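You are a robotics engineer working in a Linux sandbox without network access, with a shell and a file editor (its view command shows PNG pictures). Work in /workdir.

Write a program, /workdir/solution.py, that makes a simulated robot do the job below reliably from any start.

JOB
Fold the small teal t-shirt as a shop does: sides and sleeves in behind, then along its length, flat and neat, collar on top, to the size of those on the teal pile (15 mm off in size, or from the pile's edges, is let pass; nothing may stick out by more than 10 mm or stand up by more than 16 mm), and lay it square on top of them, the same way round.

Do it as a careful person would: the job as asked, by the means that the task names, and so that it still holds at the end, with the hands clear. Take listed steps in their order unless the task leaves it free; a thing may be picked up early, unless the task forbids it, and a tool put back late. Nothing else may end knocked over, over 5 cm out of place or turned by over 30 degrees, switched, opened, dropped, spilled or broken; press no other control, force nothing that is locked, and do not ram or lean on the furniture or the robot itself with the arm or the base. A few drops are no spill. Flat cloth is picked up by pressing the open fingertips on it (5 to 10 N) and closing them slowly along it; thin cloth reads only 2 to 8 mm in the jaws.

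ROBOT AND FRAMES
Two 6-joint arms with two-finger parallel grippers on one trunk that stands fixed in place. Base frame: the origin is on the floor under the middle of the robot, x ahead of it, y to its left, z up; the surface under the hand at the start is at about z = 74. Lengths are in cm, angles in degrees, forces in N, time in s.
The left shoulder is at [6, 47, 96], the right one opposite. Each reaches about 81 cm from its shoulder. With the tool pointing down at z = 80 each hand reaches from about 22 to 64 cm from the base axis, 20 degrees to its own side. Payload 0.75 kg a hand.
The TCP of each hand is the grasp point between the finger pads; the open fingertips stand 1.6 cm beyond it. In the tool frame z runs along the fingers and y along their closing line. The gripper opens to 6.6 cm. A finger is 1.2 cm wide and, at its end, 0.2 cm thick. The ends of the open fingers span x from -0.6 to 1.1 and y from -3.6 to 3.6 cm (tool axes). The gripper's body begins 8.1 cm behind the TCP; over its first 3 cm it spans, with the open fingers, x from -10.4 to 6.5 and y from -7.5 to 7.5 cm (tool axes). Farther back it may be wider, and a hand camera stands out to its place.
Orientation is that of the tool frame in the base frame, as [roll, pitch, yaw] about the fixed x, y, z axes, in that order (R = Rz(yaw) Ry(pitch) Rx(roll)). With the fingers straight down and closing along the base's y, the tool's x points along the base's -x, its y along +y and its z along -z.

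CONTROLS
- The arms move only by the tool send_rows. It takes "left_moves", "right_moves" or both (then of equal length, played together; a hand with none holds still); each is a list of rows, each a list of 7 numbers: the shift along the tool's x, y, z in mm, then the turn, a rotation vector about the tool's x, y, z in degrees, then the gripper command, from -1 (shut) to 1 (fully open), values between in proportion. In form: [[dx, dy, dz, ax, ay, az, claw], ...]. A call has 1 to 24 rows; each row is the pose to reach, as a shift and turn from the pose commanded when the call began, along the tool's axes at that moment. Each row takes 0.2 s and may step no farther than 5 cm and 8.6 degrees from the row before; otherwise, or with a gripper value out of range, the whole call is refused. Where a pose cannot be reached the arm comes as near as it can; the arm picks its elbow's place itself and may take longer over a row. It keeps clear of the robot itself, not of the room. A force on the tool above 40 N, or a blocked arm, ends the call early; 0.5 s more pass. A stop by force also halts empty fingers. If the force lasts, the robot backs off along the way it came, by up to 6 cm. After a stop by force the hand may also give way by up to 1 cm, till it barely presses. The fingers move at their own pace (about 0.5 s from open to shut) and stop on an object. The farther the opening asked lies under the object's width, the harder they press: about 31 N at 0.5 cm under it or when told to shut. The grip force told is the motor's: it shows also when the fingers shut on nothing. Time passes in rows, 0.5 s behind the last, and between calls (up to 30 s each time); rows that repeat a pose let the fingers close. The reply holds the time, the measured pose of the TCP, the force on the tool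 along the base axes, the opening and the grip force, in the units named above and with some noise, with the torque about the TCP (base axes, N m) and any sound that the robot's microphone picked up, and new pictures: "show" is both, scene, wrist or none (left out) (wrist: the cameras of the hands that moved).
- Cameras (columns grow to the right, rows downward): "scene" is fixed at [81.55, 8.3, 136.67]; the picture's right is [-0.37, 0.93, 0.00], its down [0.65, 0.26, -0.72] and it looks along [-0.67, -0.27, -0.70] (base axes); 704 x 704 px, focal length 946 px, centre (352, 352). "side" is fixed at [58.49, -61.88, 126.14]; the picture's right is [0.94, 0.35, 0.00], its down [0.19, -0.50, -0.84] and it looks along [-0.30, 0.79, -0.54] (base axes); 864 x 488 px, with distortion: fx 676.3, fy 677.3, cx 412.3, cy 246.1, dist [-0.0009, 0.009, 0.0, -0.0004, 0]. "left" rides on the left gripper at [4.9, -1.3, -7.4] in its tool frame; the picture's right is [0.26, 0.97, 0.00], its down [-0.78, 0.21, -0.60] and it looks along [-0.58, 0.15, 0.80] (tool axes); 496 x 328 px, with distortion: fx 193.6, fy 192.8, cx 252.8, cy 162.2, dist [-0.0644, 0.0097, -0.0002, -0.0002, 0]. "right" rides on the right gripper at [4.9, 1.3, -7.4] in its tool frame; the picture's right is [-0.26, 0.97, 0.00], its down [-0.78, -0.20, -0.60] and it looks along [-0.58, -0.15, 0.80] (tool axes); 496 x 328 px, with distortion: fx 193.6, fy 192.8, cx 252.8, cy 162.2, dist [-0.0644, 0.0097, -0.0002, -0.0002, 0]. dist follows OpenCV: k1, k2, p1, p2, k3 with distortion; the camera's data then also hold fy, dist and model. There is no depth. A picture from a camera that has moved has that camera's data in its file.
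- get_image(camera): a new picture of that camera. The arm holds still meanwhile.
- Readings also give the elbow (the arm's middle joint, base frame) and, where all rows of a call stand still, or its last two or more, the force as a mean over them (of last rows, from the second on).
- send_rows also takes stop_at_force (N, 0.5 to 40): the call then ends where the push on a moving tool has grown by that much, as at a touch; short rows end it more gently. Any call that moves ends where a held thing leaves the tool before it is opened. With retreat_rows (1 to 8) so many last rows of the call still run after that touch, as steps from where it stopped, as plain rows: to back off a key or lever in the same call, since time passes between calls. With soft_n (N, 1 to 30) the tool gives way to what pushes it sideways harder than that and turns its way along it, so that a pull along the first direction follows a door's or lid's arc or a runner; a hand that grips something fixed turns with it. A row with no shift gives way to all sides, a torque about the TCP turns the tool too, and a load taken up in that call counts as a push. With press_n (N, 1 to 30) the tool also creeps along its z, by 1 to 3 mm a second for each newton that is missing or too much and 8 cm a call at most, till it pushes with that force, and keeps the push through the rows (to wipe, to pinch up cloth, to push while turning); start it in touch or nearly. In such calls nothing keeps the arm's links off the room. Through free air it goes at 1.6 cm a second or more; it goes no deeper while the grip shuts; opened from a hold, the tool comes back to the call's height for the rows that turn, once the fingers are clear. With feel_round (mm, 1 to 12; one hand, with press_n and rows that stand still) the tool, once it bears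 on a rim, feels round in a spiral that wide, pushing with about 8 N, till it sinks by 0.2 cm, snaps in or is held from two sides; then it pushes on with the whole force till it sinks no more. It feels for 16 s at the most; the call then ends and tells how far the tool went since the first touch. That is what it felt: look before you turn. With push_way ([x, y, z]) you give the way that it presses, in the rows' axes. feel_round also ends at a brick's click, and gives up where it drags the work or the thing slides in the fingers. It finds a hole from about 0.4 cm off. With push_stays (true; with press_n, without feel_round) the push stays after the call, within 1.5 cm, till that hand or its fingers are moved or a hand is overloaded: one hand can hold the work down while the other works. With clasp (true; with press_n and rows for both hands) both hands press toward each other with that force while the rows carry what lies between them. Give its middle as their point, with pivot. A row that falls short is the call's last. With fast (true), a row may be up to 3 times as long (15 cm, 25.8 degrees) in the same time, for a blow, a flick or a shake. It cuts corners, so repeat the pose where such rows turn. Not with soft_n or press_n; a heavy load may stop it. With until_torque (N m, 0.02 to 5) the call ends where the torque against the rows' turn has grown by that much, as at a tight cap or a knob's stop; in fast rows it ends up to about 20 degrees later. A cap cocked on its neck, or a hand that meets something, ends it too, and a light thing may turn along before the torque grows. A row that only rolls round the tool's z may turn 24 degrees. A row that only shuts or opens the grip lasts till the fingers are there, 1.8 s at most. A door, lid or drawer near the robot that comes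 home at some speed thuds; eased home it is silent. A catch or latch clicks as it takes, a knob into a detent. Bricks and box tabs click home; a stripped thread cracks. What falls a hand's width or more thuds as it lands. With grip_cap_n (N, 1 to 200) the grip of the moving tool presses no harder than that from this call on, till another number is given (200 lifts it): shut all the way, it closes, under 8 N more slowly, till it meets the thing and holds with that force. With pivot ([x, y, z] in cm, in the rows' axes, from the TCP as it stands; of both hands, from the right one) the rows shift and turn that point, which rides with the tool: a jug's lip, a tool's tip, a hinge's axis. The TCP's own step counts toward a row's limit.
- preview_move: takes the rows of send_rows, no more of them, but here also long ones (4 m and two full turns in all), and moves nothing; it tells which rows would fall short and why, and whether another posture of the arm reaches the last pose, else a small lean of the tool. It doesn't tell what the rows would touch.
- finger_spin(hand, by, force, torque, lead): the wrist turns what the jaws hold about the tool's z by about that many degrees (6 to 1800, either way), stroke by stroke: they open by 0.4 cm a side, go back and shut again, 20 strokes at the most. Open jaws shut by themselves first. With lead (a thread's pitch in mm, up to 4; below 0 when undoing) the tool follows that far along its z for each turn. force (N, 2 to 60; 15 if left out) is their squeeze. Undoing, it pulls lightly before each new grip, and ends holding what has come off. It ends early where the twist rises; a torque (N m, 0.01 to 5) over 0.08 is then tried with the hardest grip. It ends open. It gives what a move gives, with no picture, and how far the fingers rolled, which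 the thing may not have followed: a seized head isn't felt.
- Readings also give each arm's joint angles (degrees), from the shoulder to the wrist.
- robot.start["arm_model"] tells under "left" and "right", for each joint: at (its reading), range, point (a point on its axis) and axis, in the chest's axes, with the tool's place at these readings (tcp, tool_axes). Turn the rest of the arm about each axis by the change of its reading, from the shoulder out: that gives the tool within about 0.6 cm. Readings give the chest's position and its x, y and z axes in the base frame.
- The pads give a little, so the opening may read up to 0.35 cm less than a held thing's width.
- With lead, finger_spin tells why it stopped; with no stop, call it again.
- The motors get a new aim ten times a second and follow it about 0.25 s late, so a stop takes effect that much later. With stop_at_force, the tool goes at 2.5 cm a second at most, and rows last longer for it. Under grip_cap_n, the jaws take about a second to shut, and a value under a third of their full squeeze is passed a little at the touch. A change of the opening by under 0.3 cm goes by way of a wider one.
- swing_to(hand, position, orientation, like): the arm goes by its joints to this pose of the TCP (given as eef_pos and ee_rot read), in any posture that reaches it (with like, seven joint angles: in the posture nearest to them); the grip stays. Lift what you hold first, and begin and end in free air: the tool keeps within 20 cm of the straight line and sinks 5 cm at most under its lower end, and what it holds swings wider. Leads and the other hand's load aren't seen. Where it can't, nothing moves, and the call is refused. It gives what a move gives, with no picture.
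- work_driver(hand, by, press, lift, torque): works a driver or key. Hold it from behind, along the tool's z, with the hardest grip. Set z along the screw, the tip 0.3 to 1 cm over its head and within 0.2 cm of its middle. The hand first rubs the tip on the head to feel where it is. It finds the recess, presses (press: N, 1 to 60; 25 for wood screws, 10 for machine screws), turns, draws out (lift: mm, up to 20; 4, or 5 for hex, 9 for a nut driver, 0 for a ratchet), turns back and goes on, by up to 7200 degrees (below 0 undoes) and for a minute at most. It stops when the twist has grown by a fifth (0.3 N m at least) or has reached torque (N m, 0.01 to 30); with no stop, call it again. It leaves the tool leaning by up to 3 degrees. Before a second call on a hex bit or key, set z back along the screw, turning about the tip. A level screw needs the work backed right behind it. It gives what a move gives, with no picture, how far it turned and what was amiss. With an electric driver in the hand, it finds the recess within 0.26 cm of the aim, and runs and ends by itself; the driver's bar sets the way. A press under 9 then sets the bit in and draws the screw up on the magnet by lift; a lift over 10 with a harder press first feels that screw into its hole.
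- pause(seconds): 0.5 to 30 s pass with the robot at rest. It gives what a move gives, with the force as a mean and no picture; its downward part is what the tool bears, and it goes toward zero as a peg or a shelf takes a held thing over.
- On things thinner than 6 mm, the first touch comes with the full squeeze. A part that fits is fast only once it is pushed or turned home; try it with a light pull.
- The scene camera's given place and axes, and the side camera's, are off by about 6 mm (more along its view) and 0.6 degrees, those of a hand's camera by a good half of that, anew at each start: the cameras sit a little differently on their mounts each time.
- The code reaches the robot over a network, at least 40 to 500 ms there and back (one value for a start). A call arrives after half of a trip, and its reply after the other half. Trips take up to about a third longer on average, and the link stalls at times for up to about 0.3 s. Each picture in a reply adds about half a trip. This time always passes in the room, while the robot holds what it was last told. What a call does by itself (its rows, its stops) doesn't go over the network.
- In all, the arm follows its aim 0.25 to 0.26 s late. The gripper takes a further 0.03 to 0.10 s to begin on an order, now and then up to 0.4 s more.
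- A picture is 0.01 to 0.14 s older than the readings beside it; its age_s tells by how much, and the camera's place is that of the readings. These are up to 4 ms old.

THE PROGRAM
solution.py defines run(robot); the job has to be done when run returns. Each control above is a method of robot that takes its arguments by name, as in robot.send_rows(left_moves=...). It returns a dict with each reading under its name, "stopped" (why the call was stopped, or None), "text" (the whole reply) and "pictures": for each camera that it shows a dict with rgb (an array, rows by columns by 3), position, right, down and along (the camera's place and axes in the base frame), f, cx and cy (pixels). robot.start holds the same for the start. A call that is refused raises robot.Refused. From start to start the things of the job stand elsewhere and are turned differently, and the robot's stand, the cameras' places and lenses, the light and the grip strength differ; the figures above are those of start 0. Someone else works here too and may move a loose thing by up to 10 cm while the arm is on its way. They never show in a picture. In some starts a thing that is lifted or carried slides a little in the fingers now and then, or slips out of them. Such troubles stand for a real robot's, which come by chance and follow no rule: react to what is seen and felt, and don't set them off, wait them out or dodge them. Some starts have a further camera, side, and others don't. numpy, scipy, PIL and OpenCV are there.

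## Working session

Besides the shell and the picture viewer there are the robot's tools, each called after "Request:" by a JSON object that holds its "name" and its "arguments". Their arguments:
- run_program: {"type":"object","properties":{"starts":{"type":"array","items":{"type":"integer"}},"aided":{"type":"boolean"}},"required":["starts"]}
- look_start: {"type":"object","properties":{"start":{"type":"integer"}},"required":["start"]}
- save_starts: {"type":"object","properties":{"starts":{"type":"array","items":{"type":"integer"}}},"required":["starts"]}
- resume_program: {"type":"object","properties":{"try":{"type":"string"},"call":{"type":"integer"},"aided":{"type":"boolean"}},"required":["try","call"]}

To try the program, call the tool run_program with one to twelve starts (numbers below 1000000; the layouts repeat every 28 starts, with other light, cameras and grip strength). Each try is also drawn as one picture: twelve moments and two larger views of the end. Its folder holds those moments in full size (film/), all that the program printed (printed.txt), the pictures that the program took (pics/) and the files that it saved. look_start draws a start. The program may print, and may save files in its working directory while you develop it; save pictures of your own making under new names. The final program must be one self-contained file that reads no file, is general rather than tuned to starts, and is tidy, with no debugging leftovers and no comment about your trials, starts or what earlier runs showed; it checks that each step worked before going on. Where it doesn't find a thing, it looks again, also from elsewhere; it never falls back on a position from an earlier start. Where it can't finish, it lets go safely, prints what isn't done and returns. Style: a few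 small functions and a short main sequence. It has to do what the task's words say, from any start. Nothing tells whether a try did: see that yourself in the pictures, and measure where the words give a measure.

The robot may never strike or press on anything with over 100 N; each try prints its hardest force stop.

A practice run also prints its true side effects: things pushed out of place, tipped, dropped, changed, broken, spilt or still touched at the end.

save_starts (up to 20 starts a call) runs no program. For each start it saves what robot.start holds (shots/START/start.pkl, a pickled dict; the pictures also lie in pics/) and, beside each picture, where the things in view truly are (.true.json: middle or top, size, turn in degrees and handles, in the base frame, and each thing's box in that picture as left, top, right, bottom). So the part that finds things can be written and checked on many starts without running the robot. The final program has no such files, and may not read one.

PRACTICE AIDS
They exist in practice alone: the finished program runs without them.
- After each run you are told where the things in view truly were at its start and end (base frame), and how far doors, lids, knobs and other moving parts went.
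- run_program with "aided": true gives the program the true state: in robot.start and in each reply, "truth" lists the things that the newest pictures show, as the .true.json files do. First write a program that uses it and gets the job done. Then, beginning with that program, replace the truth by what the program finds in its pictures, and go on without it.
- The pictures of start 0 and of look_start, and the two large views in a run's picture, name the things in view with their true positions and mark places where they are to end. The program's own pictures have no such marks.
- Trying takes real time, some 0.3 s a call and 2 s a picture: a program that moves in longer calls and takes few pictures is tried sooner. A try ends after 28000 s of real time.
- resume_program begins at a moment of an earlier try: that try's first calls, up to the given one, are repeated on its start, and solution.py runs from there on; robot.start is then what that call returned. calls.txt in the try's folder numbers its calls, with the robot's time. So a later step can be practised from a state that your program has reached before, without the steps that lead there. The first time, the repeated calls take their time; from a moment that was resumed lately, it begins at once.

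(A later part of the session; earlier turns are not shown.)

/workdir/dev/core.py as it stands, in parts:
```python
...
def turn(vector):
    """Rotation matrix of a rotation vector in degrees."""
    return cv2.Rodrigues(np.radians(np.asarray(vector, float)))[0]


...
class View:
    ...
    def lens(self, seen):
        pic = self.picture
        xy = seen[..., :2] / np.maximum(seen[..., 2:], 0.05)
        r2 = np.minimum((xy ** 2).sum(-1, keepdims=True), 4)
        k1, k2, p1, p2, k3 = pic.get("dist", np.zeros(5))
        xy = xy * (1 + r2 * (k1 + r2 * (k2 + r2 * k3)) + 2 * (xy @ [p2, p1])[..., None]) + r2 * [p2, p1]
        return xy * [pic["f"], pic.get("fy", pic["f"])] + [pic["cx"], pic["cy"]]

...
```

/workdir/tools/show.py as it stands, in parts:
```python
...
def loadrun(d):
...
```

Request:
{"name": "run_program", "arguments": {"starts": [1,3,8,10,12,26,2,7,5,20,23,13], "aided": true}}

```text
start 1: the program ran to its end; ended at 273 s after 185 calls; force stops 0; side effects: none; picture: runs/008_start1/film.png
truly, at the start (base frame, cm): small teal t-shirt middle [42.5, -3.0, 74.2], its own corners (two of the hem, then the upper outer ends) [[22.7, -18.9, 74.2], [21.3, 11.2, 74.3], [51.6, 20.5, 74.3], [53.6, -25.5, 74.3]], the middle of its top edge [60.5, -2.2, 74.2], 100% lying open; folded teal t-shirt middle [34.5, -43.9, 79.1], turned -87.0 degrees; folded teal t-shirt middle [33.9, -43.7, 77.0], turned -86.0 degrees; folded teal t-shirt middle [34.6, -44.4, 75.0], turned -89.0 degrees
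truly, at the end (base frame, cm): small teal t-shirt middle [44.4, -41.2, 78.1], its own corners (two of the hem, then the upper outer ends) [[52.8, -36.4, 75.8], [29.9, -37.1, 80.2], [50.3, -42.6, 74.1], [46.2, -34.9, 75.0]], the middle of its top edge [44.6, -30.8, 74.2], 30% lying open; folded teal t-shirt middle [33.8, -43.8, 79.1], turned -87.0 degrees; folded teal t-shirt middle [33.9, -43.7, 77.0], turned -86.0 degrees; folded teal t-shirt middle [34.6, -44.4, 75.0], turned -89.0 degrees

start 3: the program ran to its end; ended at 280 s after 185 calls; force stops 0; side effects: none; picture: runs/008_start3/film.png
truly, at the start (base frame, cm): small teal t-shirt middle [44.9, -2.0, 74.2], its own corners (two of the hem, then the upper outer ends) [[24.9, -17.8, 74.2], [23.9, 12.4, 74.3], [54.2, 21.4, 74.3], [55.8, -24.6, 74.3]], the middle of its top edge [62.9, -1.4, 74.2], 100% lying open; folded teal t-shirt middle [35.8, -37.5, 79.1], turned -80.0 degrees; folded teal t-shirt middle [35.2, -37.3, 77.0], turned -79.0 degrees; folded teal t-shirt middle [35.9, -37.7, 75.0], turned -81.0 degrees
truly, at the end (base frame, cm): small teal t-shirt middle [44.0, -36.8, 80.0], its own corners (two of the hem, then the upper outer ends) [[44.2, -33.2, 80.3], [46.2, -40.6, 76.0], [53.4, -33.9, 74.1], [46.0, -29.5, 76.5]], the middle of its top edge [46.3, -35.2, 74.5], 26% lying open; folded teal t-shirt middle [35.5, -37.5, 79.1], turned -80.0 degrees; folded teal t-shirt middle [35.1, -37.3, 77.0], turned -79.0 degrees; folded teal t-shirt middle [35.9, -37.7, 75.0], turned -81.0 degrees

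start 8: the program ran to its end; ended at 245 s after 185 calls; force stops 0; side effects: none; picture: runs/008_start8/film.png
truly, at the start (base frame, cm): small teal t-shirt middle [43.6, -1.8, 74.2], its own corners (two of the hem, then the upper outer ends) [[25.3, -19.5, 74.2], [21.2, 10.3, 74.3], [50.5, 22.3, 74.3], [56.7, -23.3, 74.3]], the middle of its top edge [61.4, 0.6, 74.2], 100% lying open; folded teal t-shirt middle [35.0, -37.4, 79.1], turned -95.0 degrees; folded teal t-shirt middle [34.4, -37.4, 77.0], turned -94.0 degrees; folded teal t-shirt middle [34.9, -38.0, 75.0], turned -96.0 degrees
truly, at the end (base frame, cm): small teal t-shirt middle [36.1, -35.9, 81.8], its own corners (two of the hem, then the upper outer ends) [[44.1, -29.8, 81.7], [42.6, -42.9, 80.5], [40.1, -31.6, 83.5], [39.4, -38.3, 81.6]], the middle of its top edge [47.1, -37.3, 78.9], 25% lying open; folded teal t-shirt middle [35.0, -37.4, 79.1], turned -95.0 degrees; folded teal t-shirt middle [34.4, -37.4, 77.0], turned -94.0 degrees; folded teal t-shirt middle [34.9, -38.0, 75.0], turned -96.0 degrees

start 10: the program ran to its end; ended at 250 s after 185 calls; force stops 0; side effects: none; picture: runs/008_start10/film.png
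truly, at the start (base frame, cm): small teal t-shirt middle [44.9, -2.0, 74.2], its own corners (two of the hem, then the upper outer ends) [[24.9, -17.8, 74.2], [23.9, 12.4, 74.3], [54.2, 21.4, 74.3], [55.8, -24.6, 74.3]], the middle of its top edge [62.9, -1.4, 74.2], 100% lying open; folded teal t-shirt middle [40.2, -38.5, 79.1], turned -114.0 degrees; folded teal t-shirt middle [39.3, -38.4, 77.0], turned -113.0 degrees; folded teal t-shirt middle [39.6, -39.1, 75.0], turned -115.0 degrees
truly, at the end (base frame, cm): small teal t-shirt middle [41.4, -38.6, 81.7], its own corners (two of the hem, then the upper outer ends) [[50.2, -43.2, 85.2], [49.5, -46.2, 79.0], [46.2, -49.3, 78.3], [41.8, -35.0, 81.1]], the middle of its top edge [46.7, -42.6, 80.4], 28% lying open; folded teal t-shirt middle [40.2, -38.5, 79.1], turned -114.0 degrees; folded teal t-shirt middle [39.3, -38.4, 77.0], turned -113.0 degrees; folded teal t-shirt middle [39.6, -39.1, 75.0], turned -115.0 degrees

start 12: the program ran to its end; ended at 263 s after 185 calls; force stops 0; side effects: none; picture: runs/008_start12/film.png
truly, at the start (base frame, cm): small teal t-shirt middle [44.9, -2.0, 74.2], its own corners (two of the hem, then the upper outer ends) [[24.9, -17.8, 74.2], [23.9, 12.4, 74.3], [54.2, 21.4, 74.3], [55.8, -24.6, 74.3]], the middle of its top edge [62.9, -1.4, 74.2], 100% lying open; folded teal t-shirt middle [45.5, -37.9, 79.1], turned -71.0 degrees; folded teal t-shirt middle [44.9, -37.7, 77.0], turned -70.0 degrees; folded teal t-shirt middle [45.7, -38.0, 75.0], turned -72.0 degrees
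truly, at the end (base frame, cm): small teal t-shirt middle [47.0, -36.7, 82.2], its own corners (two of the hem, then the upper outer ends) [[53.5, -28.8, 78.6], [51.1, -40.4, 80.3], [49.7, -32.0, 81.8], [52.9, -40.2, 82.2]], the middle of its top edge [54.7, -32.4, 80.6], 23% lying open; folded teal t-shirt middle [45.5, -37.9, 79.1], turned -71.0 degrees; folded teal t-shirt middle [44.9, -37.7, 77.0], turned -70.0 degrees; folded teal t-shirt middle [45.7, -38.0, 75.0], turned -72.0 degrees

start 26: the program ran to its end; ended at 256 s after 185 calls; force stops 0; side effects: none; picture: runs/008_start26/film.png
truly, at the start (base frame, cm): small teal t-shirt middle [44.9, -2.0, 74.2], its own corners (two of the hem, then the upper outer ends) [[24.9, -17.8, 74.2], [23.9, 12.4, 74.3], [54.2, 21.4, 74.3], [55.8, -24.6, 74.3]], the middle of its top edge [62.9, -1.4, 74.2], 100% lying open; folded teal t-shirt middle [36.0, -37.2, 79.1], turned -73.0 degrees; folded teal t-shirt middle [35.4, -37.0, 77.0], turned -72.0 degrees; folded teal t-shirt middle [36.2, -37.3, 75.0], turned -75.0 degrees
truly, at the end (base frame, cm): small teal t-shirt middle [36.9, -37.4, 81.8], its own corners (two of the hem, then the upper outer ends) [[44.5, -32.9, 80.3], [42.7, -41.7, 82.0], [38.3, -33.4, 82.4], [40.8, -37.2, 81.8]], the middle of its top edge [47.2, -36.4, 79.2], 24% lying open; folded teal t-shirt middle [36.0, -37.2, 79.1], turned -73.0 degrees; folded teal t-shirt middle [35.4, -37.0, 77.0], turned -72.0 degrees; folded teal t-shirt middle [36.2, -37.3, 75.0], turned -75.0 degrees

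start 2: the program ran to its end; ended at 302 s after 185 calls; force stops 0; side effects: none; picture: runs/008_start2/film.png
truly, at the start (base frame, cm): small teal t-shirt middle [44.9, -7.0, 74.2], its own corners (two of the hem, then the upper outer ends) [[24.9, -22.8, 74.2], [23.9, 7.4, 74.3], [54.2, 16.4, 74.3], [55.8, -29.6, 74.3]], the middle of its top edge [62.9, -6.4, 74.2], 100% lying open; folded teal t-shirt middle [33.1, -36.4, 79.1], turned -89.0 degrees; folded teal t-shirt middle [32.6, -36.3, 77.0], turned -88.0 degrees; folded teal t-shirt middle [33.2, -36.9, 75.0], turned -91.0 degrees
truly, at the end (base frame, cm): small teal t-shirt middle [35.2, -36.5, 81.8], its own corners (two of the hem, then the upper outer ends) [[42.5, -31.6, 81.0], [42.8, -42.9, 78.1], [41.5, -33.8, 80.2], [38.7, -39.4, 81.5]], the middle of its top edge [43.9, -36.4, 81.0], 26% lying open; folded teal t-shirt middle [33.1, -36.4, 79.1], turned -89.0 degrees; folded teal t-shirt middle [32.6, -36.3, 77.0], turned -88.0 degrees; folded teal t-shirt middle [33.2, -36.9, 75.0], turned -91.0 degrees

start 7: the program ran to its end; ended at 262 s after 185 calls; force stops 0; side effects: none; picture: runs/008_start7/film.png
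truly, at the start (base frame, cm): small teal t-shirt middle [44.9, -7.0, 74.2], its own corners (two of the hem, then the upper outer ends) [[24.9, -22.8, 74.2], [23.9, 7.4, 74.3], [54.2, 16.4, 74.3], [55.8, -29.6, 74.3]], the middle of its top edge [62.9, -6.4, 74.2], 100% lying open; folded teal t-shirt middle [40.0, -40.5, 79.1], turned -106.0 degrees; folded teal t-shirt middle [39.2, -40.4, 77.0], turned -105.0 degrees; folded teal t-shirt middle [39.6, -41.1, 75.0], turned -108.0 degrees
truly, at the end (base frame, cm): small teal t-shirt middle [39.9, -39.5, 81.7], its own corners (two of the hem, then the upper outer ends) [[47.9, -38.1, 80.4], [48.0, -48.5, 79.8], [46.2, -35.3, 82.3], [41.3, -42.5, 81.1]], the middle of its top edge [50.3, -42.5, 79.8], 26% lying open; folded teal t-shirt middle [40.0, -40.5, 79.1], turned -106.0 degrees; folded teal t-shirt middle [39.2, -40.4, 77.0], turned -105.0 degrees; folded teal t-shirt middle [39.6, -41.1, 75.0], turned -108.0 degrees

start 5: the program ran to its end; ended at 298 s after 185 calls; force stops 0; side effects: none; picture: runs/008_start5/film.png
truly, at the start (base frame, cm): small teal t-shirt middle [44.9, 3.0, 74.2], its own corners (two of the hem, then the upper outer ends) [[24.9, -12.8, 74.2], [23.9, 17.4, 74.3], [54.2, 26.4, 74.3], [55.8, -19.6, 74.3]], the middle of its top edge [62.9, 3.6, 74.2], 100% lying open; folded teal t-shirt middle [44.8, -35.6, 79.1], turned -100.0 degrees; folded teal t-shirt middle [44.1, -35.5, 77.0], turned -99.0 degrees; folded teal t-shirt middle [44.6, -36.1, 75.0], turned -101.0 degrees
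truly, at the end (base frame, cm): small teal t-shirt middle [50.0, -35.5, 80.1], its own corners (two of the hem, then the upper outer ends) [[52.7, -28.4, 81.9], [40.0, -29.9, 81.7], [55.5, -45.9, 75.2], [54.3, -29.4, 74.1]], the middle of its top edge [57.0, -39.0, 74.2], 33% lying open; folded teal t-shirt middle [44.4, -35.5, 79.1], turned -100.0 degrees; folded teal t-shirt middle [43.8, -35.4, 77.0], turned -98.0 degrees; folded teal t-shirt middle [44.2, -36.1, 75.0], turned -101.0 degrees

start 20: the program ran to its end; ended at 101 s after 77 calls; force stops 0; side effects: gift tee is still touched; picture: runs/008_start20/film.png
truly, at the start (base frame, cm): small teal t-shirt middle [42.3, -2.2, 74.2], its own corners (two of the hem, then the upper outer ends) [[21.4, -16.7, 74.2], [22.2, 13.4, 74.3], [53.0, 20.5, 74.3], [51.8, -25.5, 74.3]], the middle of its top edge [60.3, -2.7, 74.2], 100% lying open; folded teal t-shirt middle [31.5, -41.1, 79.1], turned -97.0 degrees; folded teal t-shirt middle [30.9, -41.0, 77.0], turned -96.0 degrees; folded teal t-shirt middle [31.3, -41.6, 75.0], turned -99.0 degrees
truly, at the end (base frame, cm): small teal t-shirt middle [47.4, 13.0, 78.5], its own corners (two of the hem, then the upper outer ends) [[50.2, 17.6, 98.7], [41.1, 23.6, 75.5], [56.9, 21.6, 74.2], [51.8, 8.4, 77.5]], the middle of its top edge [53.2, 1.6, 74.2], 36% lying open; folded teal t-shirt middle [31.5, -41.1, 79.1], turned -97.0 degrees; folded teal t-shirt middle [30.9, -41.0, 77.0], turned -96.0 degrees; folded teal t-shirt middle [31.3, -41.6, 75.0], turned -99.0 degrees
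o_reach(spot - UP, pointing(yaw), level=True)
                 ~~~~~~~~~~~~~~~~~^^^^^^^^^^^^^^^^^^^^^^^^^^^^^^^^^^^^^^
  File "solution.py", line 117, in lean_to_reach
    raise Trouble(f"the {self.name} hand cannot reach {tip.round()}")
<run_path>.Trouble: the right hand cannot reach [27. 16. 73.]

start 23: the program ran to its end; ended at 239 s after 185 calls; force stops 0; side effects: none; picture: runs/008_start23/film.png
truly, at the start (base frame, cm): small teal t-shirt middle [47.4, 5.2, 74.2], its own corners (two of the hem, then the upper outer ends) [[27.6, -10.8, 74.2], [26.2, 19.3, 74.3], [56.3, 28.7, 74.3], [58.6, -17.3, 74.3]], the middle of its top edge [65.4, 6.1, 74.2], 100% lying open; folded teal t-shirt middle [39.6, -36.6, 79.1], turned -54.0 degrees; folded teal t-shirt middle [38.9, -37.6, 77.0], turned -53.0 degrees; folded teal t-shirt middle [39.7, -37.5, 75.0], turned -55.0 degrees
truly, at the end (base frame, cm): small teal t-shirt middle [42.2, -34.8, 81.4], its own corners (two of the hem, then the upper outer ends) [[43.4, -27.9, 81.4], [51.4, -33.8, 76.8], [52.1, -29.2, 78.2], [43.1, -25.0, 78.5]], the middle of its top edge [49.4, -33.4, 80.4], 31% lying open; folded teal t-shirt middle [39.5, -36.6, 79.1], turned -54.0 degrees; folded teal t-shirt middle [38.9, -37.6, 77.0], turned -53.0 degrees; folded teal t-shirt middle [39.7, -37.5, 75.0], turned -55.0 degrees

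start 13: the program ran to its end; ended at 289 s after 185 calls; force stops 0; side effects: none; picture: runs/008_start13/film.png
truly, at the start (base frame, cm): small teal t-shirt middle [44.9, -12.0, 74.2], its own corners (two of the hem, then the upper outer ends) [[24.9, -27.8, 74.2], [23.9, 2.4, 74.3], [54.2, 11.4, 74.3], [55.8, -34.6, 74.3]], the middle of its top edge [62.9, -11.4, 74.2], 100% lying open; folded teal t-shirt middle [44.8, -47.9, 79.1], turned -93.0 degrees; folded teal t-shirt middle [44.2, -47.9, 77.0], turned -92.0 degrees; folded teal t-shirt middle [44.7, -48.4, 75.0], turned -95.0 degrees
truly, at the end (base frame, cm): small teal t-shirt middle [50.5, -49.4, 80.4], its own corners (two of the hem, then the upper outer ends) [[49.1, -48.7, 80.2], [53.8, -54.6, 78.9], [55.0, -51.7, 74.1], [56.0, -50.7, 76.1]], the middle of its top edge [59.0, -46.9, 75.1], 27% lying open; folded teal t-shirt middle [44.8, -47.9, 79.1], turned -93.0 degrees; folded teal t-shirt middle [44.2, -47.9, 77.0], turned -92.0 degrees; folded teal t-shirt middle [44.7, -48.4, 75.0], turned -95.0 degrees
```

```bash
cd /workdir; cat > tools/gaps.py <<'E'
import sys,re,glob
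for s in sys.argv[2].split(','):
    out=[]
    for l in open(f'/workdir/runs/{sys.argv[1]}_start{s}/notes.txt'):
        m=re.match(r'\[\d+ (\d+)s\] (.*?) t [\d.]+ l .*?gap ([\d.]+) .*gap ([\d.]+)',l)
        if m and m[2].split()[0] in('pinched','top','laid','lifted','laid3','hung','placed'):
            out.append('p'+m[2][8]+' '+m[3 if 'left' in m[2] else 4] if 'pinched' in m[2] else f'{m[2]} {m[3]}/{m[4]}'+(' |' if 'laid' in m[2] else ''))
        if '!!' in l: out.append('!'+('left' if 'left the' in l else 'force' if 'force on' in l else 'short' if 'short' in l else l[14:90]))
        if 'Traceback' in l: out.append('TRACEBACK')
    print(s,' '.join(out),l.strip())
E
python tools/gaps.py 008 1,3,8,10,12,26,2,7,5,20,23,13; python tools/show.py tmp/a.png 6 300 008 1,3,8,10,12,26,2,7,5,20,23,13 ov:"ov fold-1"@22,70,-14,26,74.5 ov:"ov fold1"@22,70,-20,20,74.5
```

```text
1 pl 0.17 pr 0.38 top 0.17/0.36 laid 0.17/0.36 | pr 0.24 pl 0.46 top 0.43/0.24 laid 0.41/0.24 | pl 0.0 pr 0.36 lifted 0.0/0.34 laid3 0.0/0.36 | pr 0.14 hung 6.6/0.14 placed 6.6/0.14 [185 1857s] end
3 pl 0.17 pr 0.2 !left top 0.13/0.0 laid 0.13/0.0 | pr 0.4 pl 0.0 top 0.0/0.36 laid 0.0/0.36 | pl 0.76 pr 0.26 lifted 0.3/0.26 laid3 0.26/0.26 | pr 0.23 hung 6.57/0.2 placed 6.57/0.2 [185 1580s] end
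8 pl 0.19 pr 0.35 top 0.19/0.35 laid 0.19/0.35 | pr 0.0 pl 0.35 top 0.35/0.0 laid 0.35/0.0 | pl 0.42 pr 0.32 lifted 0.19/0.32 laid3 0.19/0.32 | !short pr 0.51 hung 6.59/0.51 placed 6.59/0.45 [185 1533s] end
10 pl 0.42 pr 0.08 top 0.4/0.08 laid 0.4/0.08 | pr 0.46 pl 0.0 top 0.0/0.44 laid 0.0/0.44 | pl 0.06 pr 0.0 !left lifted 0.0/0.0 laid3 0.0/0.0 | !short pr 0.32 hung 6.59/0.32 placed 6.59/0.32 [185 1331s] end
12 pl 0.15 pr 0.22 top 0.15/0.18 laid 0.15/0.15 | pr 0.15 pl 0.22 top 0.15/0.11 laid 0.15/0.11 | pl 0.18 pr 0.22 lifted 0.18/0.22 laid3 0.18/0.22 | pr 0.41 hung 6.59/0.22 placed 6.59/0.22 [185 1703s] end
26 pl 0.2 pr 0.41 top 0.2/0.39 laid 0.2/0.39 | pr 0.21 pl 0.46 top 0.41/0.2 laid 0.41/0.2 | pl 0.2 pr 0.29 lifted 0.2/0.29 laid3 0.17/0.31 | pr 0.81 hung 6.57/0.73 placed 6.57/0.69 [185 1716s] end
2 pl 0.0 pr 0.09 !left top 0.0/0.09 laid 0.0/0.09 | pr 0.18 pl 0.18 top 0.15/0.18 laid 0.15/0.18 | pl 0.27 pr 0.21 lifted 0.24/0.21 laid3 0.24/0.21 | pr 0.36 hung 6.54/0.33 placed 6.54/0.33 [185 1753s] end
7 pl 0.32 pr 0.23 top 0.32/0.23 laid 0.32/0.23 | pr 0.29 pl 0.36 top 0.36/0.27 laid 0.34/0.27 | pl 0.0 pr 0.17 lifted 0.0/0.17 laid3 0.0/0.17 | !short pr 0.4 hung 6.59/0.36 placed 6.59/0.34 [185 1641s] end
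5 pl 0.0 pr 0.31 top 0.0/0.31 laid 0.0/0.31 | pr 0.23 pl 0.34 top 0.31/0.23 laid 0.34/0.23 | pl 0.0 pr 0.21 lifted 0.0/0.21 laid3 0.0/0.21 | pr 0.47 hung 6.6/0.44 placed 6.6/0.44 [185 1684s] end
20 pl 0.14 pr 0.12 top 0.12/0.12 laid 0.12/0.12 | TRACEBACK [77 432s] end
23 pl 0.15 pr 0.0 top 0.15/0.0 laid 0.15/0.0 | pr 0.42 pl 0.23 top 0.17/0.42 laid 0.15/0.42 | pl 0.3 pr 0.23 lifted 0.29/0.23 laid3 0.29/0.23 | pr 0.42 hung 6.59/0.38 placed 6.59/0.36 [185 1454s] end
13 pl 0.38 pr 0.42 top 0.17/0.42 laid 0.17/0.42 | pr 0.2 pl 0.38 top 0.38/0.18 laid 0.39/0.18 | pl 0.36 pr 0.33 lifted 0.23/0.31 laid3 0.23/0.31 | !short pr 0.38 hung 6.6/0.36 placed 6.6/0.36 [185 1752s] end
```

View /workdir/tmp/a.png

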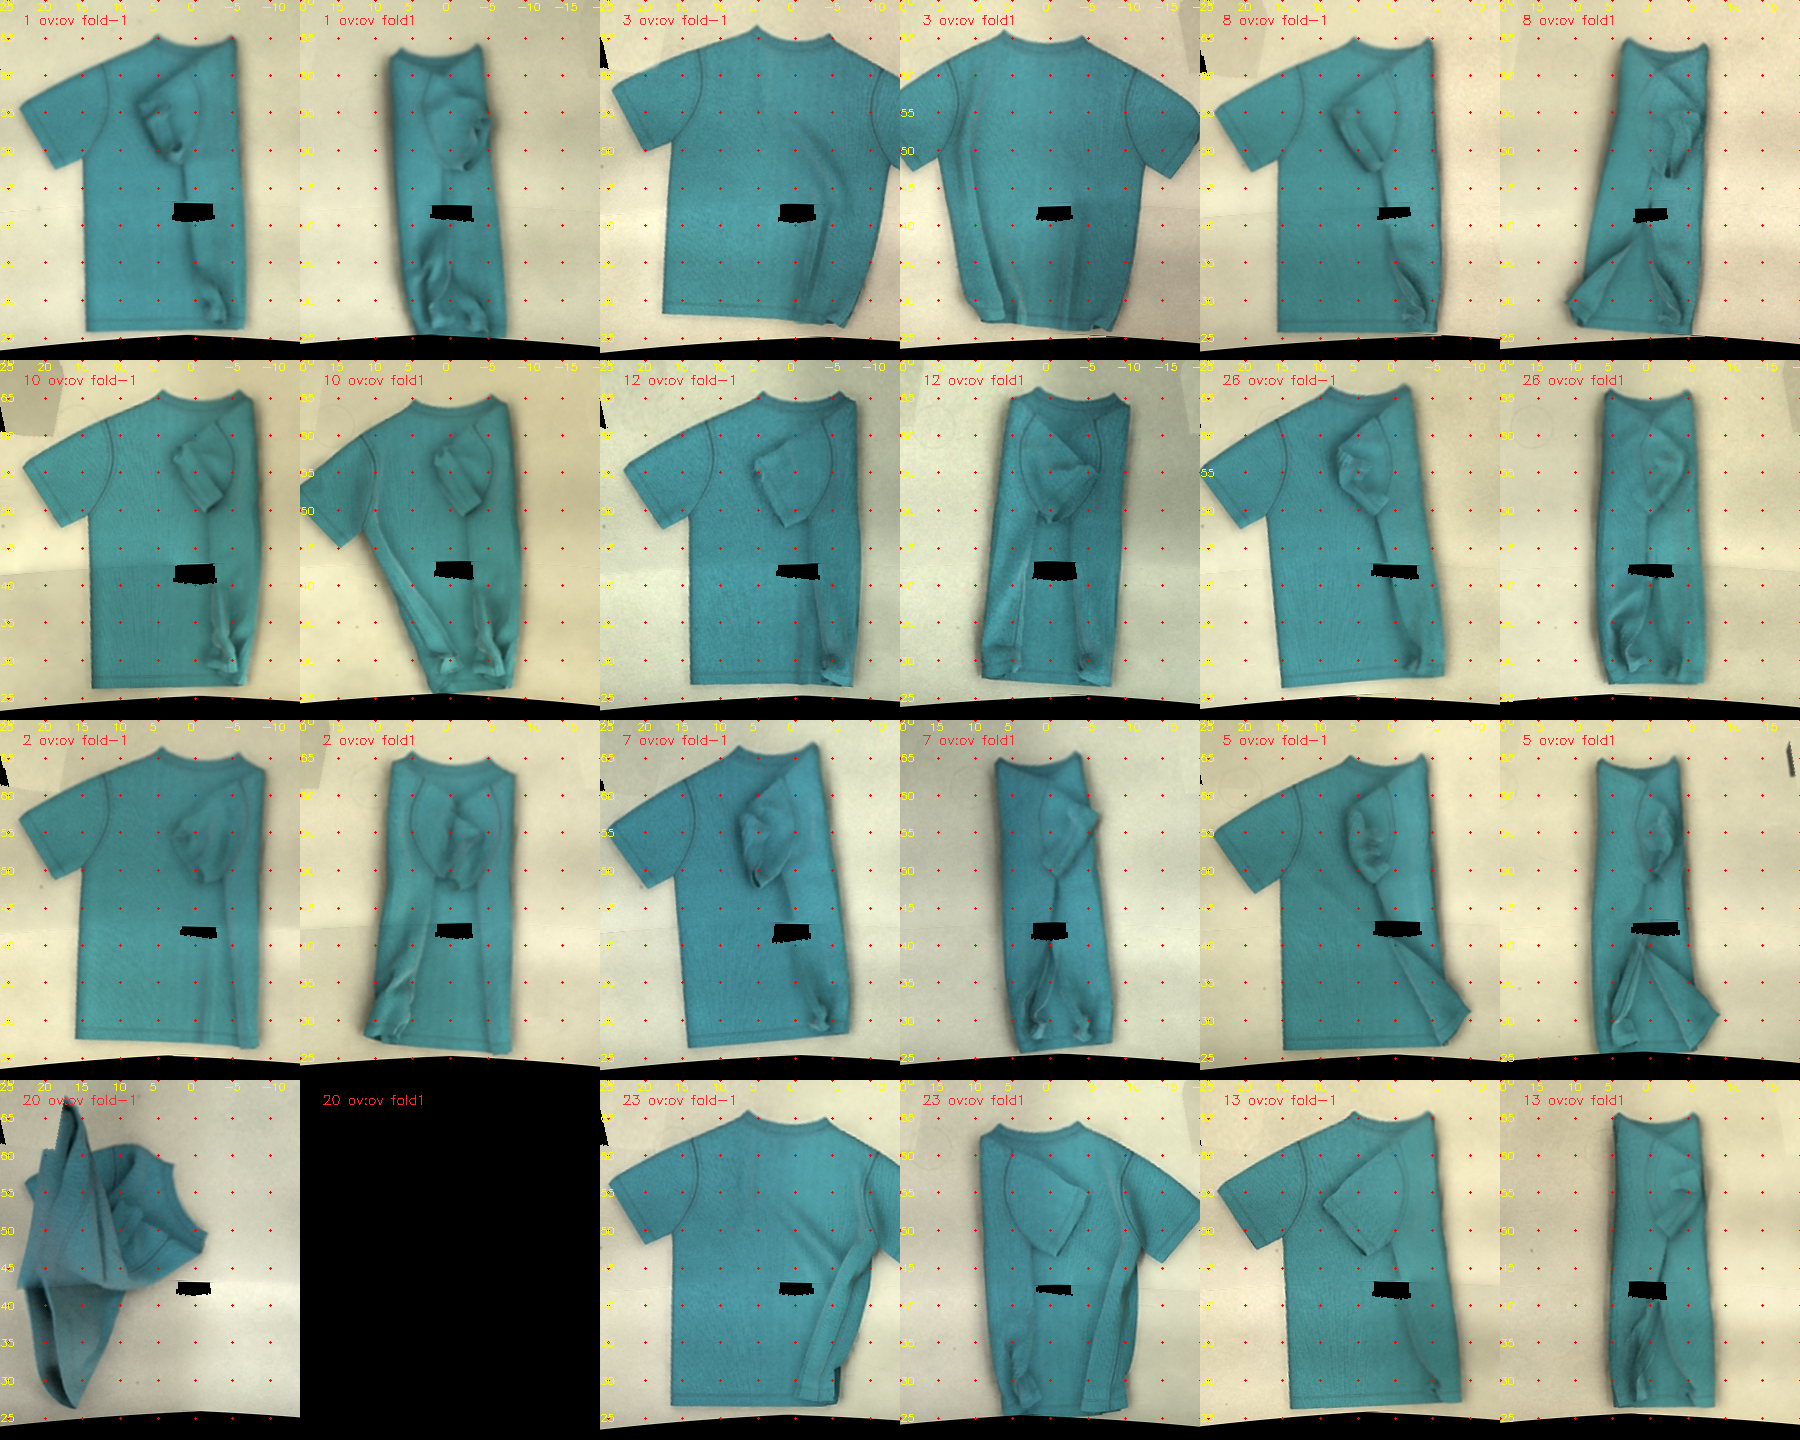

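```bash
cd /workdir && python tools/show.py tmp/a.png 6 300 008 12,26,2,8 lifted:fix@38,0,80,22 ov:"ov packet"@30,66,-18,18,75 hung:fix@46,0,92,18 draped:left  placed:left ov:"ov end"@24,60,-55,-19,81; grep -h -E "drag|packet \[" runs/008_start{12,26,2,8}/notes.txt
```

```text
[120 1134s] drag 4.95
[122 1148s] true drag 4.2
[139 1348s] packet [42.2, -0.08, -3.69] [44.93, -0.57, -6.02, 8.6, 8.92, 18.75] 0.93
[120 1084s] drag 5.45
[122 1091s] true drag 4.7
[139 1260s] packet [41.59, 0.2, 0.07] [43.59, -1.46, 5.7, 6.95, 6.86, 17.99] 0.85
[120 1148s] drag 4.95
[122 1166s] true drag 4.2
[139 1371s] packet [41.41, 0.07, -4.71] [44.69, -2.3, 1.3, 8.89, 9.16, 19.01] 0.95
[120 918s] drag 3.7
[122 924s] true drag 3.3
[139 1088s] packet [41.12, 0.66, -5.05] [42.94, 0.81, -2.99, 7.8, 8.59, 19.1] 0.68
```

View /workdir/tmp/a.png

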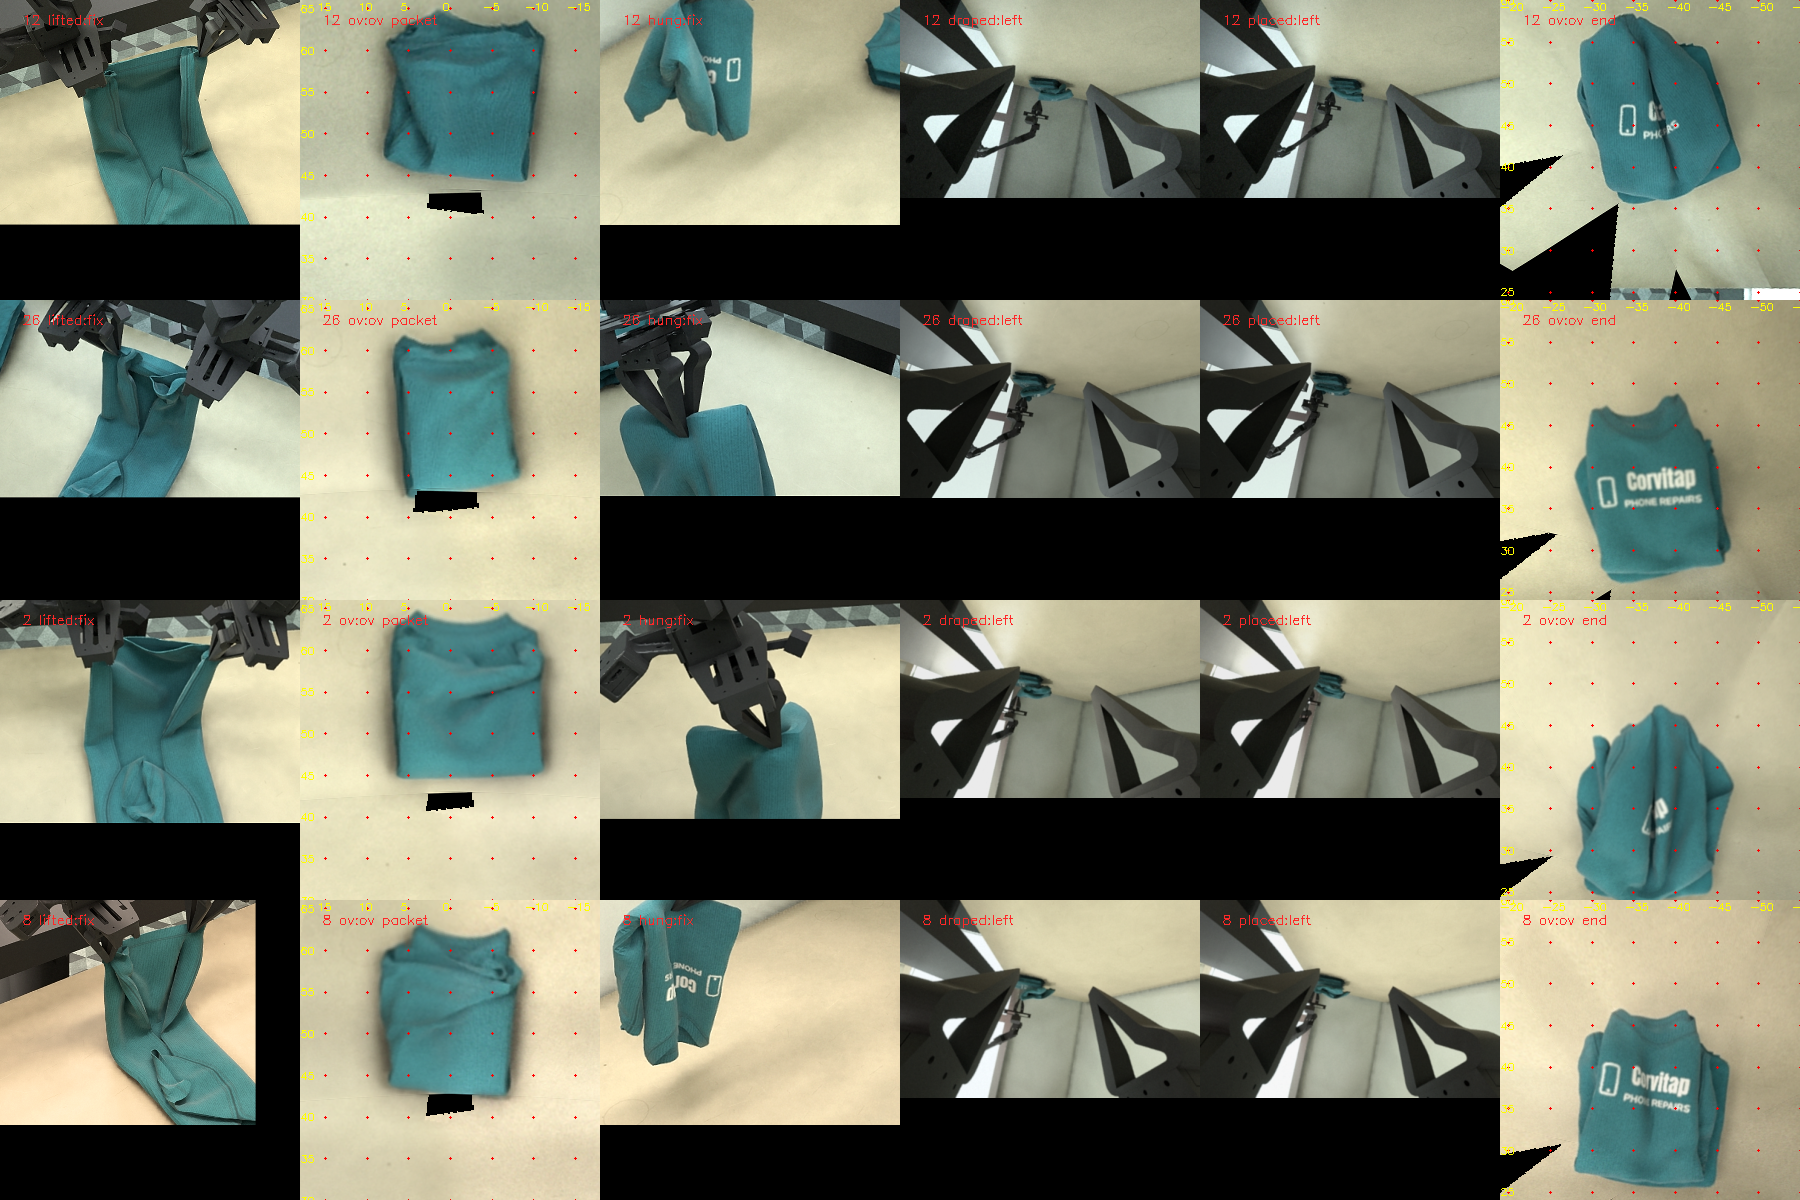

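```bash
cd /workdir && L=@160,80,320,190; R=@180,80,340,190; python tools/show.py tmp/a.png 8 225 008 12,23,3,2,20 "pressed left:left$L" "pinched left:left$L" "pressed right:right$R" "pinched right:right$R" "pressed right+:right$R" "pinched right+:right$R" "pressed left+:left$L" "pinched left+:left$L"; for s in 12 23 3 2; do echo $s; grep -E "pressed|pinched" runs/008_start$s/notes.txt | head -8 | awk '/left/{print $3,$4,$6,$8,$9,$10,$12,$13,$14,$16,$18} /right/{print $3,$4,$6,$20,$21,$22,$24,$25,$26,$28,$30}' | paste - -; done
```

```text
12
pressed left 86.7 [27.57, -14.47, 74.52] [0.04, -0.28, -0.38] 3.22 8.8	pinched left 90.9 [28.21, -13.96, 74.48] [0.68, 0.24, -0.42] 0.15 8.1
pressed right 93.2 [56.59, -23.37, 74.19] [0.21, 0.0, -0.71] 2.59 11.8	pinched right 97.0 [56.66, -22.73, 74.2] [0.28, 0.65, -0.7] 0.22 9.2
pressed right 123.6 [26.99, 12.86, 74.26] [0.12, -0.22, -0.64] 3.18 8.4	pinched right 127.6 [27.52, 12.38, 74.27] [0.65, -0.7, -0.63] 0.15 8.1
pressed left 129.9 [56.04, 22.54, 74.32] [0.35, 0.17, -0.58] 2.55 9.6	pinched left 133.5 [56.06, 21.91, 74.36] [0.38, -0.46, -0.54] 0.22 7.9
23
pressed left 79.8 [28.85, -12.98, 74.63] [0.03, -0.11, -0.27] 2.6 7.3	pinched left 83.1 [29.05, -13.22, 74.64] [0.23, -0.35, -0.26] 0.15 8.1
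pressed right 85.1 [57.12, -22.12, 74.29] [0.53, -0.09, -0.61] 2.58 10.9	pinched right 88.4 [56.95, -21.46, 74.31] [0.36, 0.56, -0.59] 0.0 7.1
pressed right 115.4 [28.44, 15.95, 75.02] [-0.17, 0.32, 0.12] 2.6 7.2	pinched right 118.7 [29.01, 16.34, 74.99] [0.39, 0.71, 0.09] 0.42 6.2
pressed left 120.6 [56.46, 24.37, 74.23] [-0.06, 0.03, -0.67] 2.55 7.9	pinched left 123.7 [56.3, 23.67, 74.23] [-0.23, -0.67, -0.67] 0.23 6.1
3
pressed left 91.7 [28.57, -12.8, 74.49] [0.23, 0.25, -0.41] 2.54 8.6	pinched left 95.6 [28.96, -12.67, 74.49] [0.62, 0.39, -0.41] 0.17 7.6
pressed right 98.1 [56.44, -21.93, 74.26] [0.27, -0.03, -0.64] 2.51 9.6	pinched right 101.9 [56.46, -21.54, 74.28] [0.29, 0.36, -0.62] 0.2 8.8
pressed right 129.9 [29.84, 16.08, 74.97] [0.15, 0.33, 0.07] 2.48 6.7	pinched right 133.8 [29.78, 16.08, 74.98] [0.09, 0.33, 0.08] 0.4 7.7
pressed left 136.3 [58.18, 22.66, 74.28] [0.09, 0.09, -0.62] 2.51 8.7	pinched left 140.4 [58.18, 22.19, 74.32] [0.09, -0.38, -0.58] 0.0 7.8
2
pressed left 96.2 [28.05, -12.81, 74.43] [0.23, -0.01, -0.47] 2.49 8.8	pinched left 101.6 [28.19, -13.04, 74.45] [0.37, -0.24, -0.45] 0.0 10.0
pressed right 104.2 [55.9, -21.81, 74.17] [0.29, -0.03, -0.73] 2.49 11.3	pinched right 109.1 [56.08, -21.77, 74.14] [0.47, 0.01, -0.76] 0.09 9.4
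pressed right 138.2 [28.75, 14.05, 74.5] [0.04, 0.1, -0.4] 2.46 8.4	pinched right 143.4 [28.99, 14.37, 74.49] [0.28, 0.43, -0.41] 0.18 8.9
pressed left 145.9 [57.04, 21.63, 74.38] [0.11, 0.15, -0.52] 2.46 8.7	pinched left 151.5 [57.14, 21.61, 74.36] [0.21, 0.13, -0.54] 0.18 8.6
```

View /workdir/tmp/a.png

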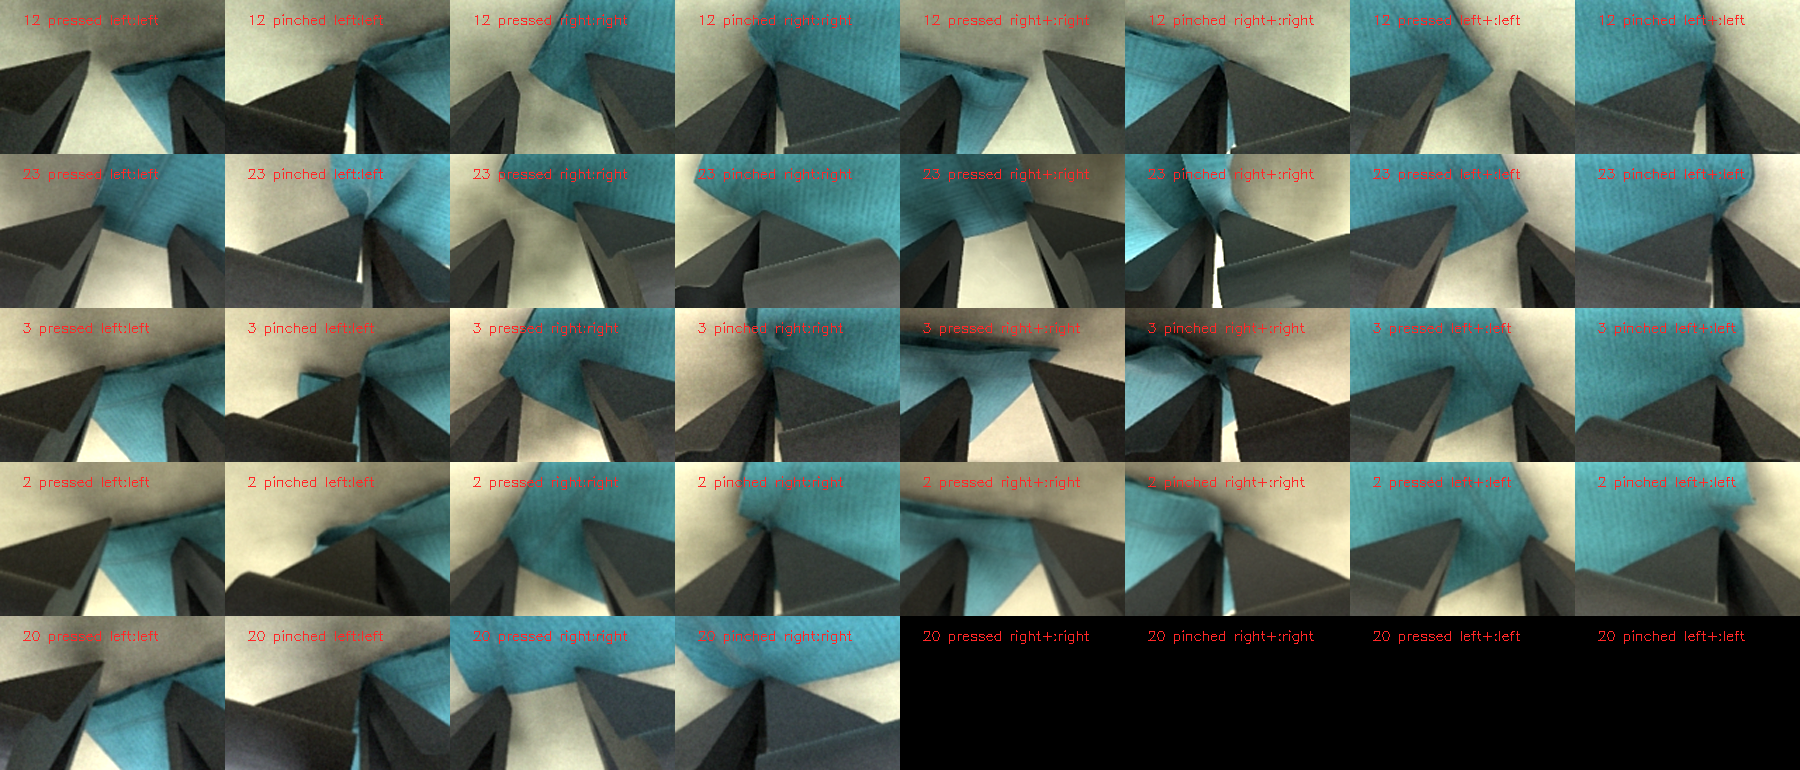

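```bash
cd /workdir && python - <<'E'
import sys; sys.path[:0]=['dev','tools']
import numpy as np,cv2,core as C
from show import loadrun
np.set_printoptions(precision=2,suppress=True)
ims=[]
for s in (12,23,3,2,20,8):
    V,S,F,log=loadrun(f'runs/008_start{s}')
    for n in C.SIDE:
        vs=[v for v in V['start'] if v.arm.name==n]; v=vs[0]; e=v.arm.error
        g=np.percentile([w.picture['rgb'][...,1] for w in vs],80,axis=0); g=cv2.resize(g,None,fx=4,fy=4,interpolation=cv2.INTER_CUBIC)
        mount=v.mount+e[12:15]; ax=C.turn(e[9:12])@v.axes; out=[]
        for w in (-1,1):
            p0=v.lens((np.array([0.6,w*3.3,1.6])-mount)@ax); x0,y0=(p0*4).astype(int); sub=g[y0-60:y0+60,x0-60:x0+60]; th=(np.percentile(sub,3)+np.percentile(sub,70))/2
            ys,xs=np.nonzero(sub<th); k=np.argmin(ys+w*xs*0.8); px=(np.array([xs[k]+x0-60,ys[k]+y0-60])+.5)/4-.5
            from scipy.optimize import least_squares
            out.append(least_squares(lambda q:v.lens((np.array([q[0],w*3.3,q[1]])-mount)@ax)-px,[0.6,1.6]).x)
        print(s,n,np.array(out).ravel(),np.mean(out,0))
E
python tools/show.py tmp/a.png 4 440 008 20 laid:left@130,60,370,220 "ov fold-1:left"  "fit fold-1:fix@50,16,99,8" top:fix@28,-9,78,8; python tools/show.py tmp/b.png 4 440 008 26,12,23,3 top:fix@55,-9,84,8 "hung:fix@52,0,103,8"; python - <<'E'
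import cv2,numpy as np
cv2.imwrite('/workdir/tmp/a.png',np.vstack([cv2.imread('/workdir/tmp/a.png'),cv2.imread('/workdir/tmp/b.png')]))
E
```

```text
12 left [0.76 1.93 0.97 1.39] [0.87 1.66]
12 right [0.7  1.74 1.16 0.72] [0.93 1.23]
23 left [0.86 1.66 0.9  1.5 ] [0.88 1.58]
23 right [0.77 1.9  1.07 1.16] [0.92 1.53]
3 left [0.61 2.03 0.93 1.35] [0.77 1.69]
3 right [0.61 1.73 0.97 1.07] [0.79 1.4 ]
2 left [0.93 1.35 0.81 1.6 ] [0.87 1.47]
2 right [0.82 1.58 1.1  1.05] [0.96 1.32]
20 left [0.89 1.51 0.8  1.62] [0.84 1.56]
20 right [0.78 1.78 1.25 0.73] [1.02 1.25]
8 left [0.83 1.56 0.79 1.5 ] [0.81 1.53]
8 right [0.72 1.51 0.83 1.4 ] [0.77 1.46]
```

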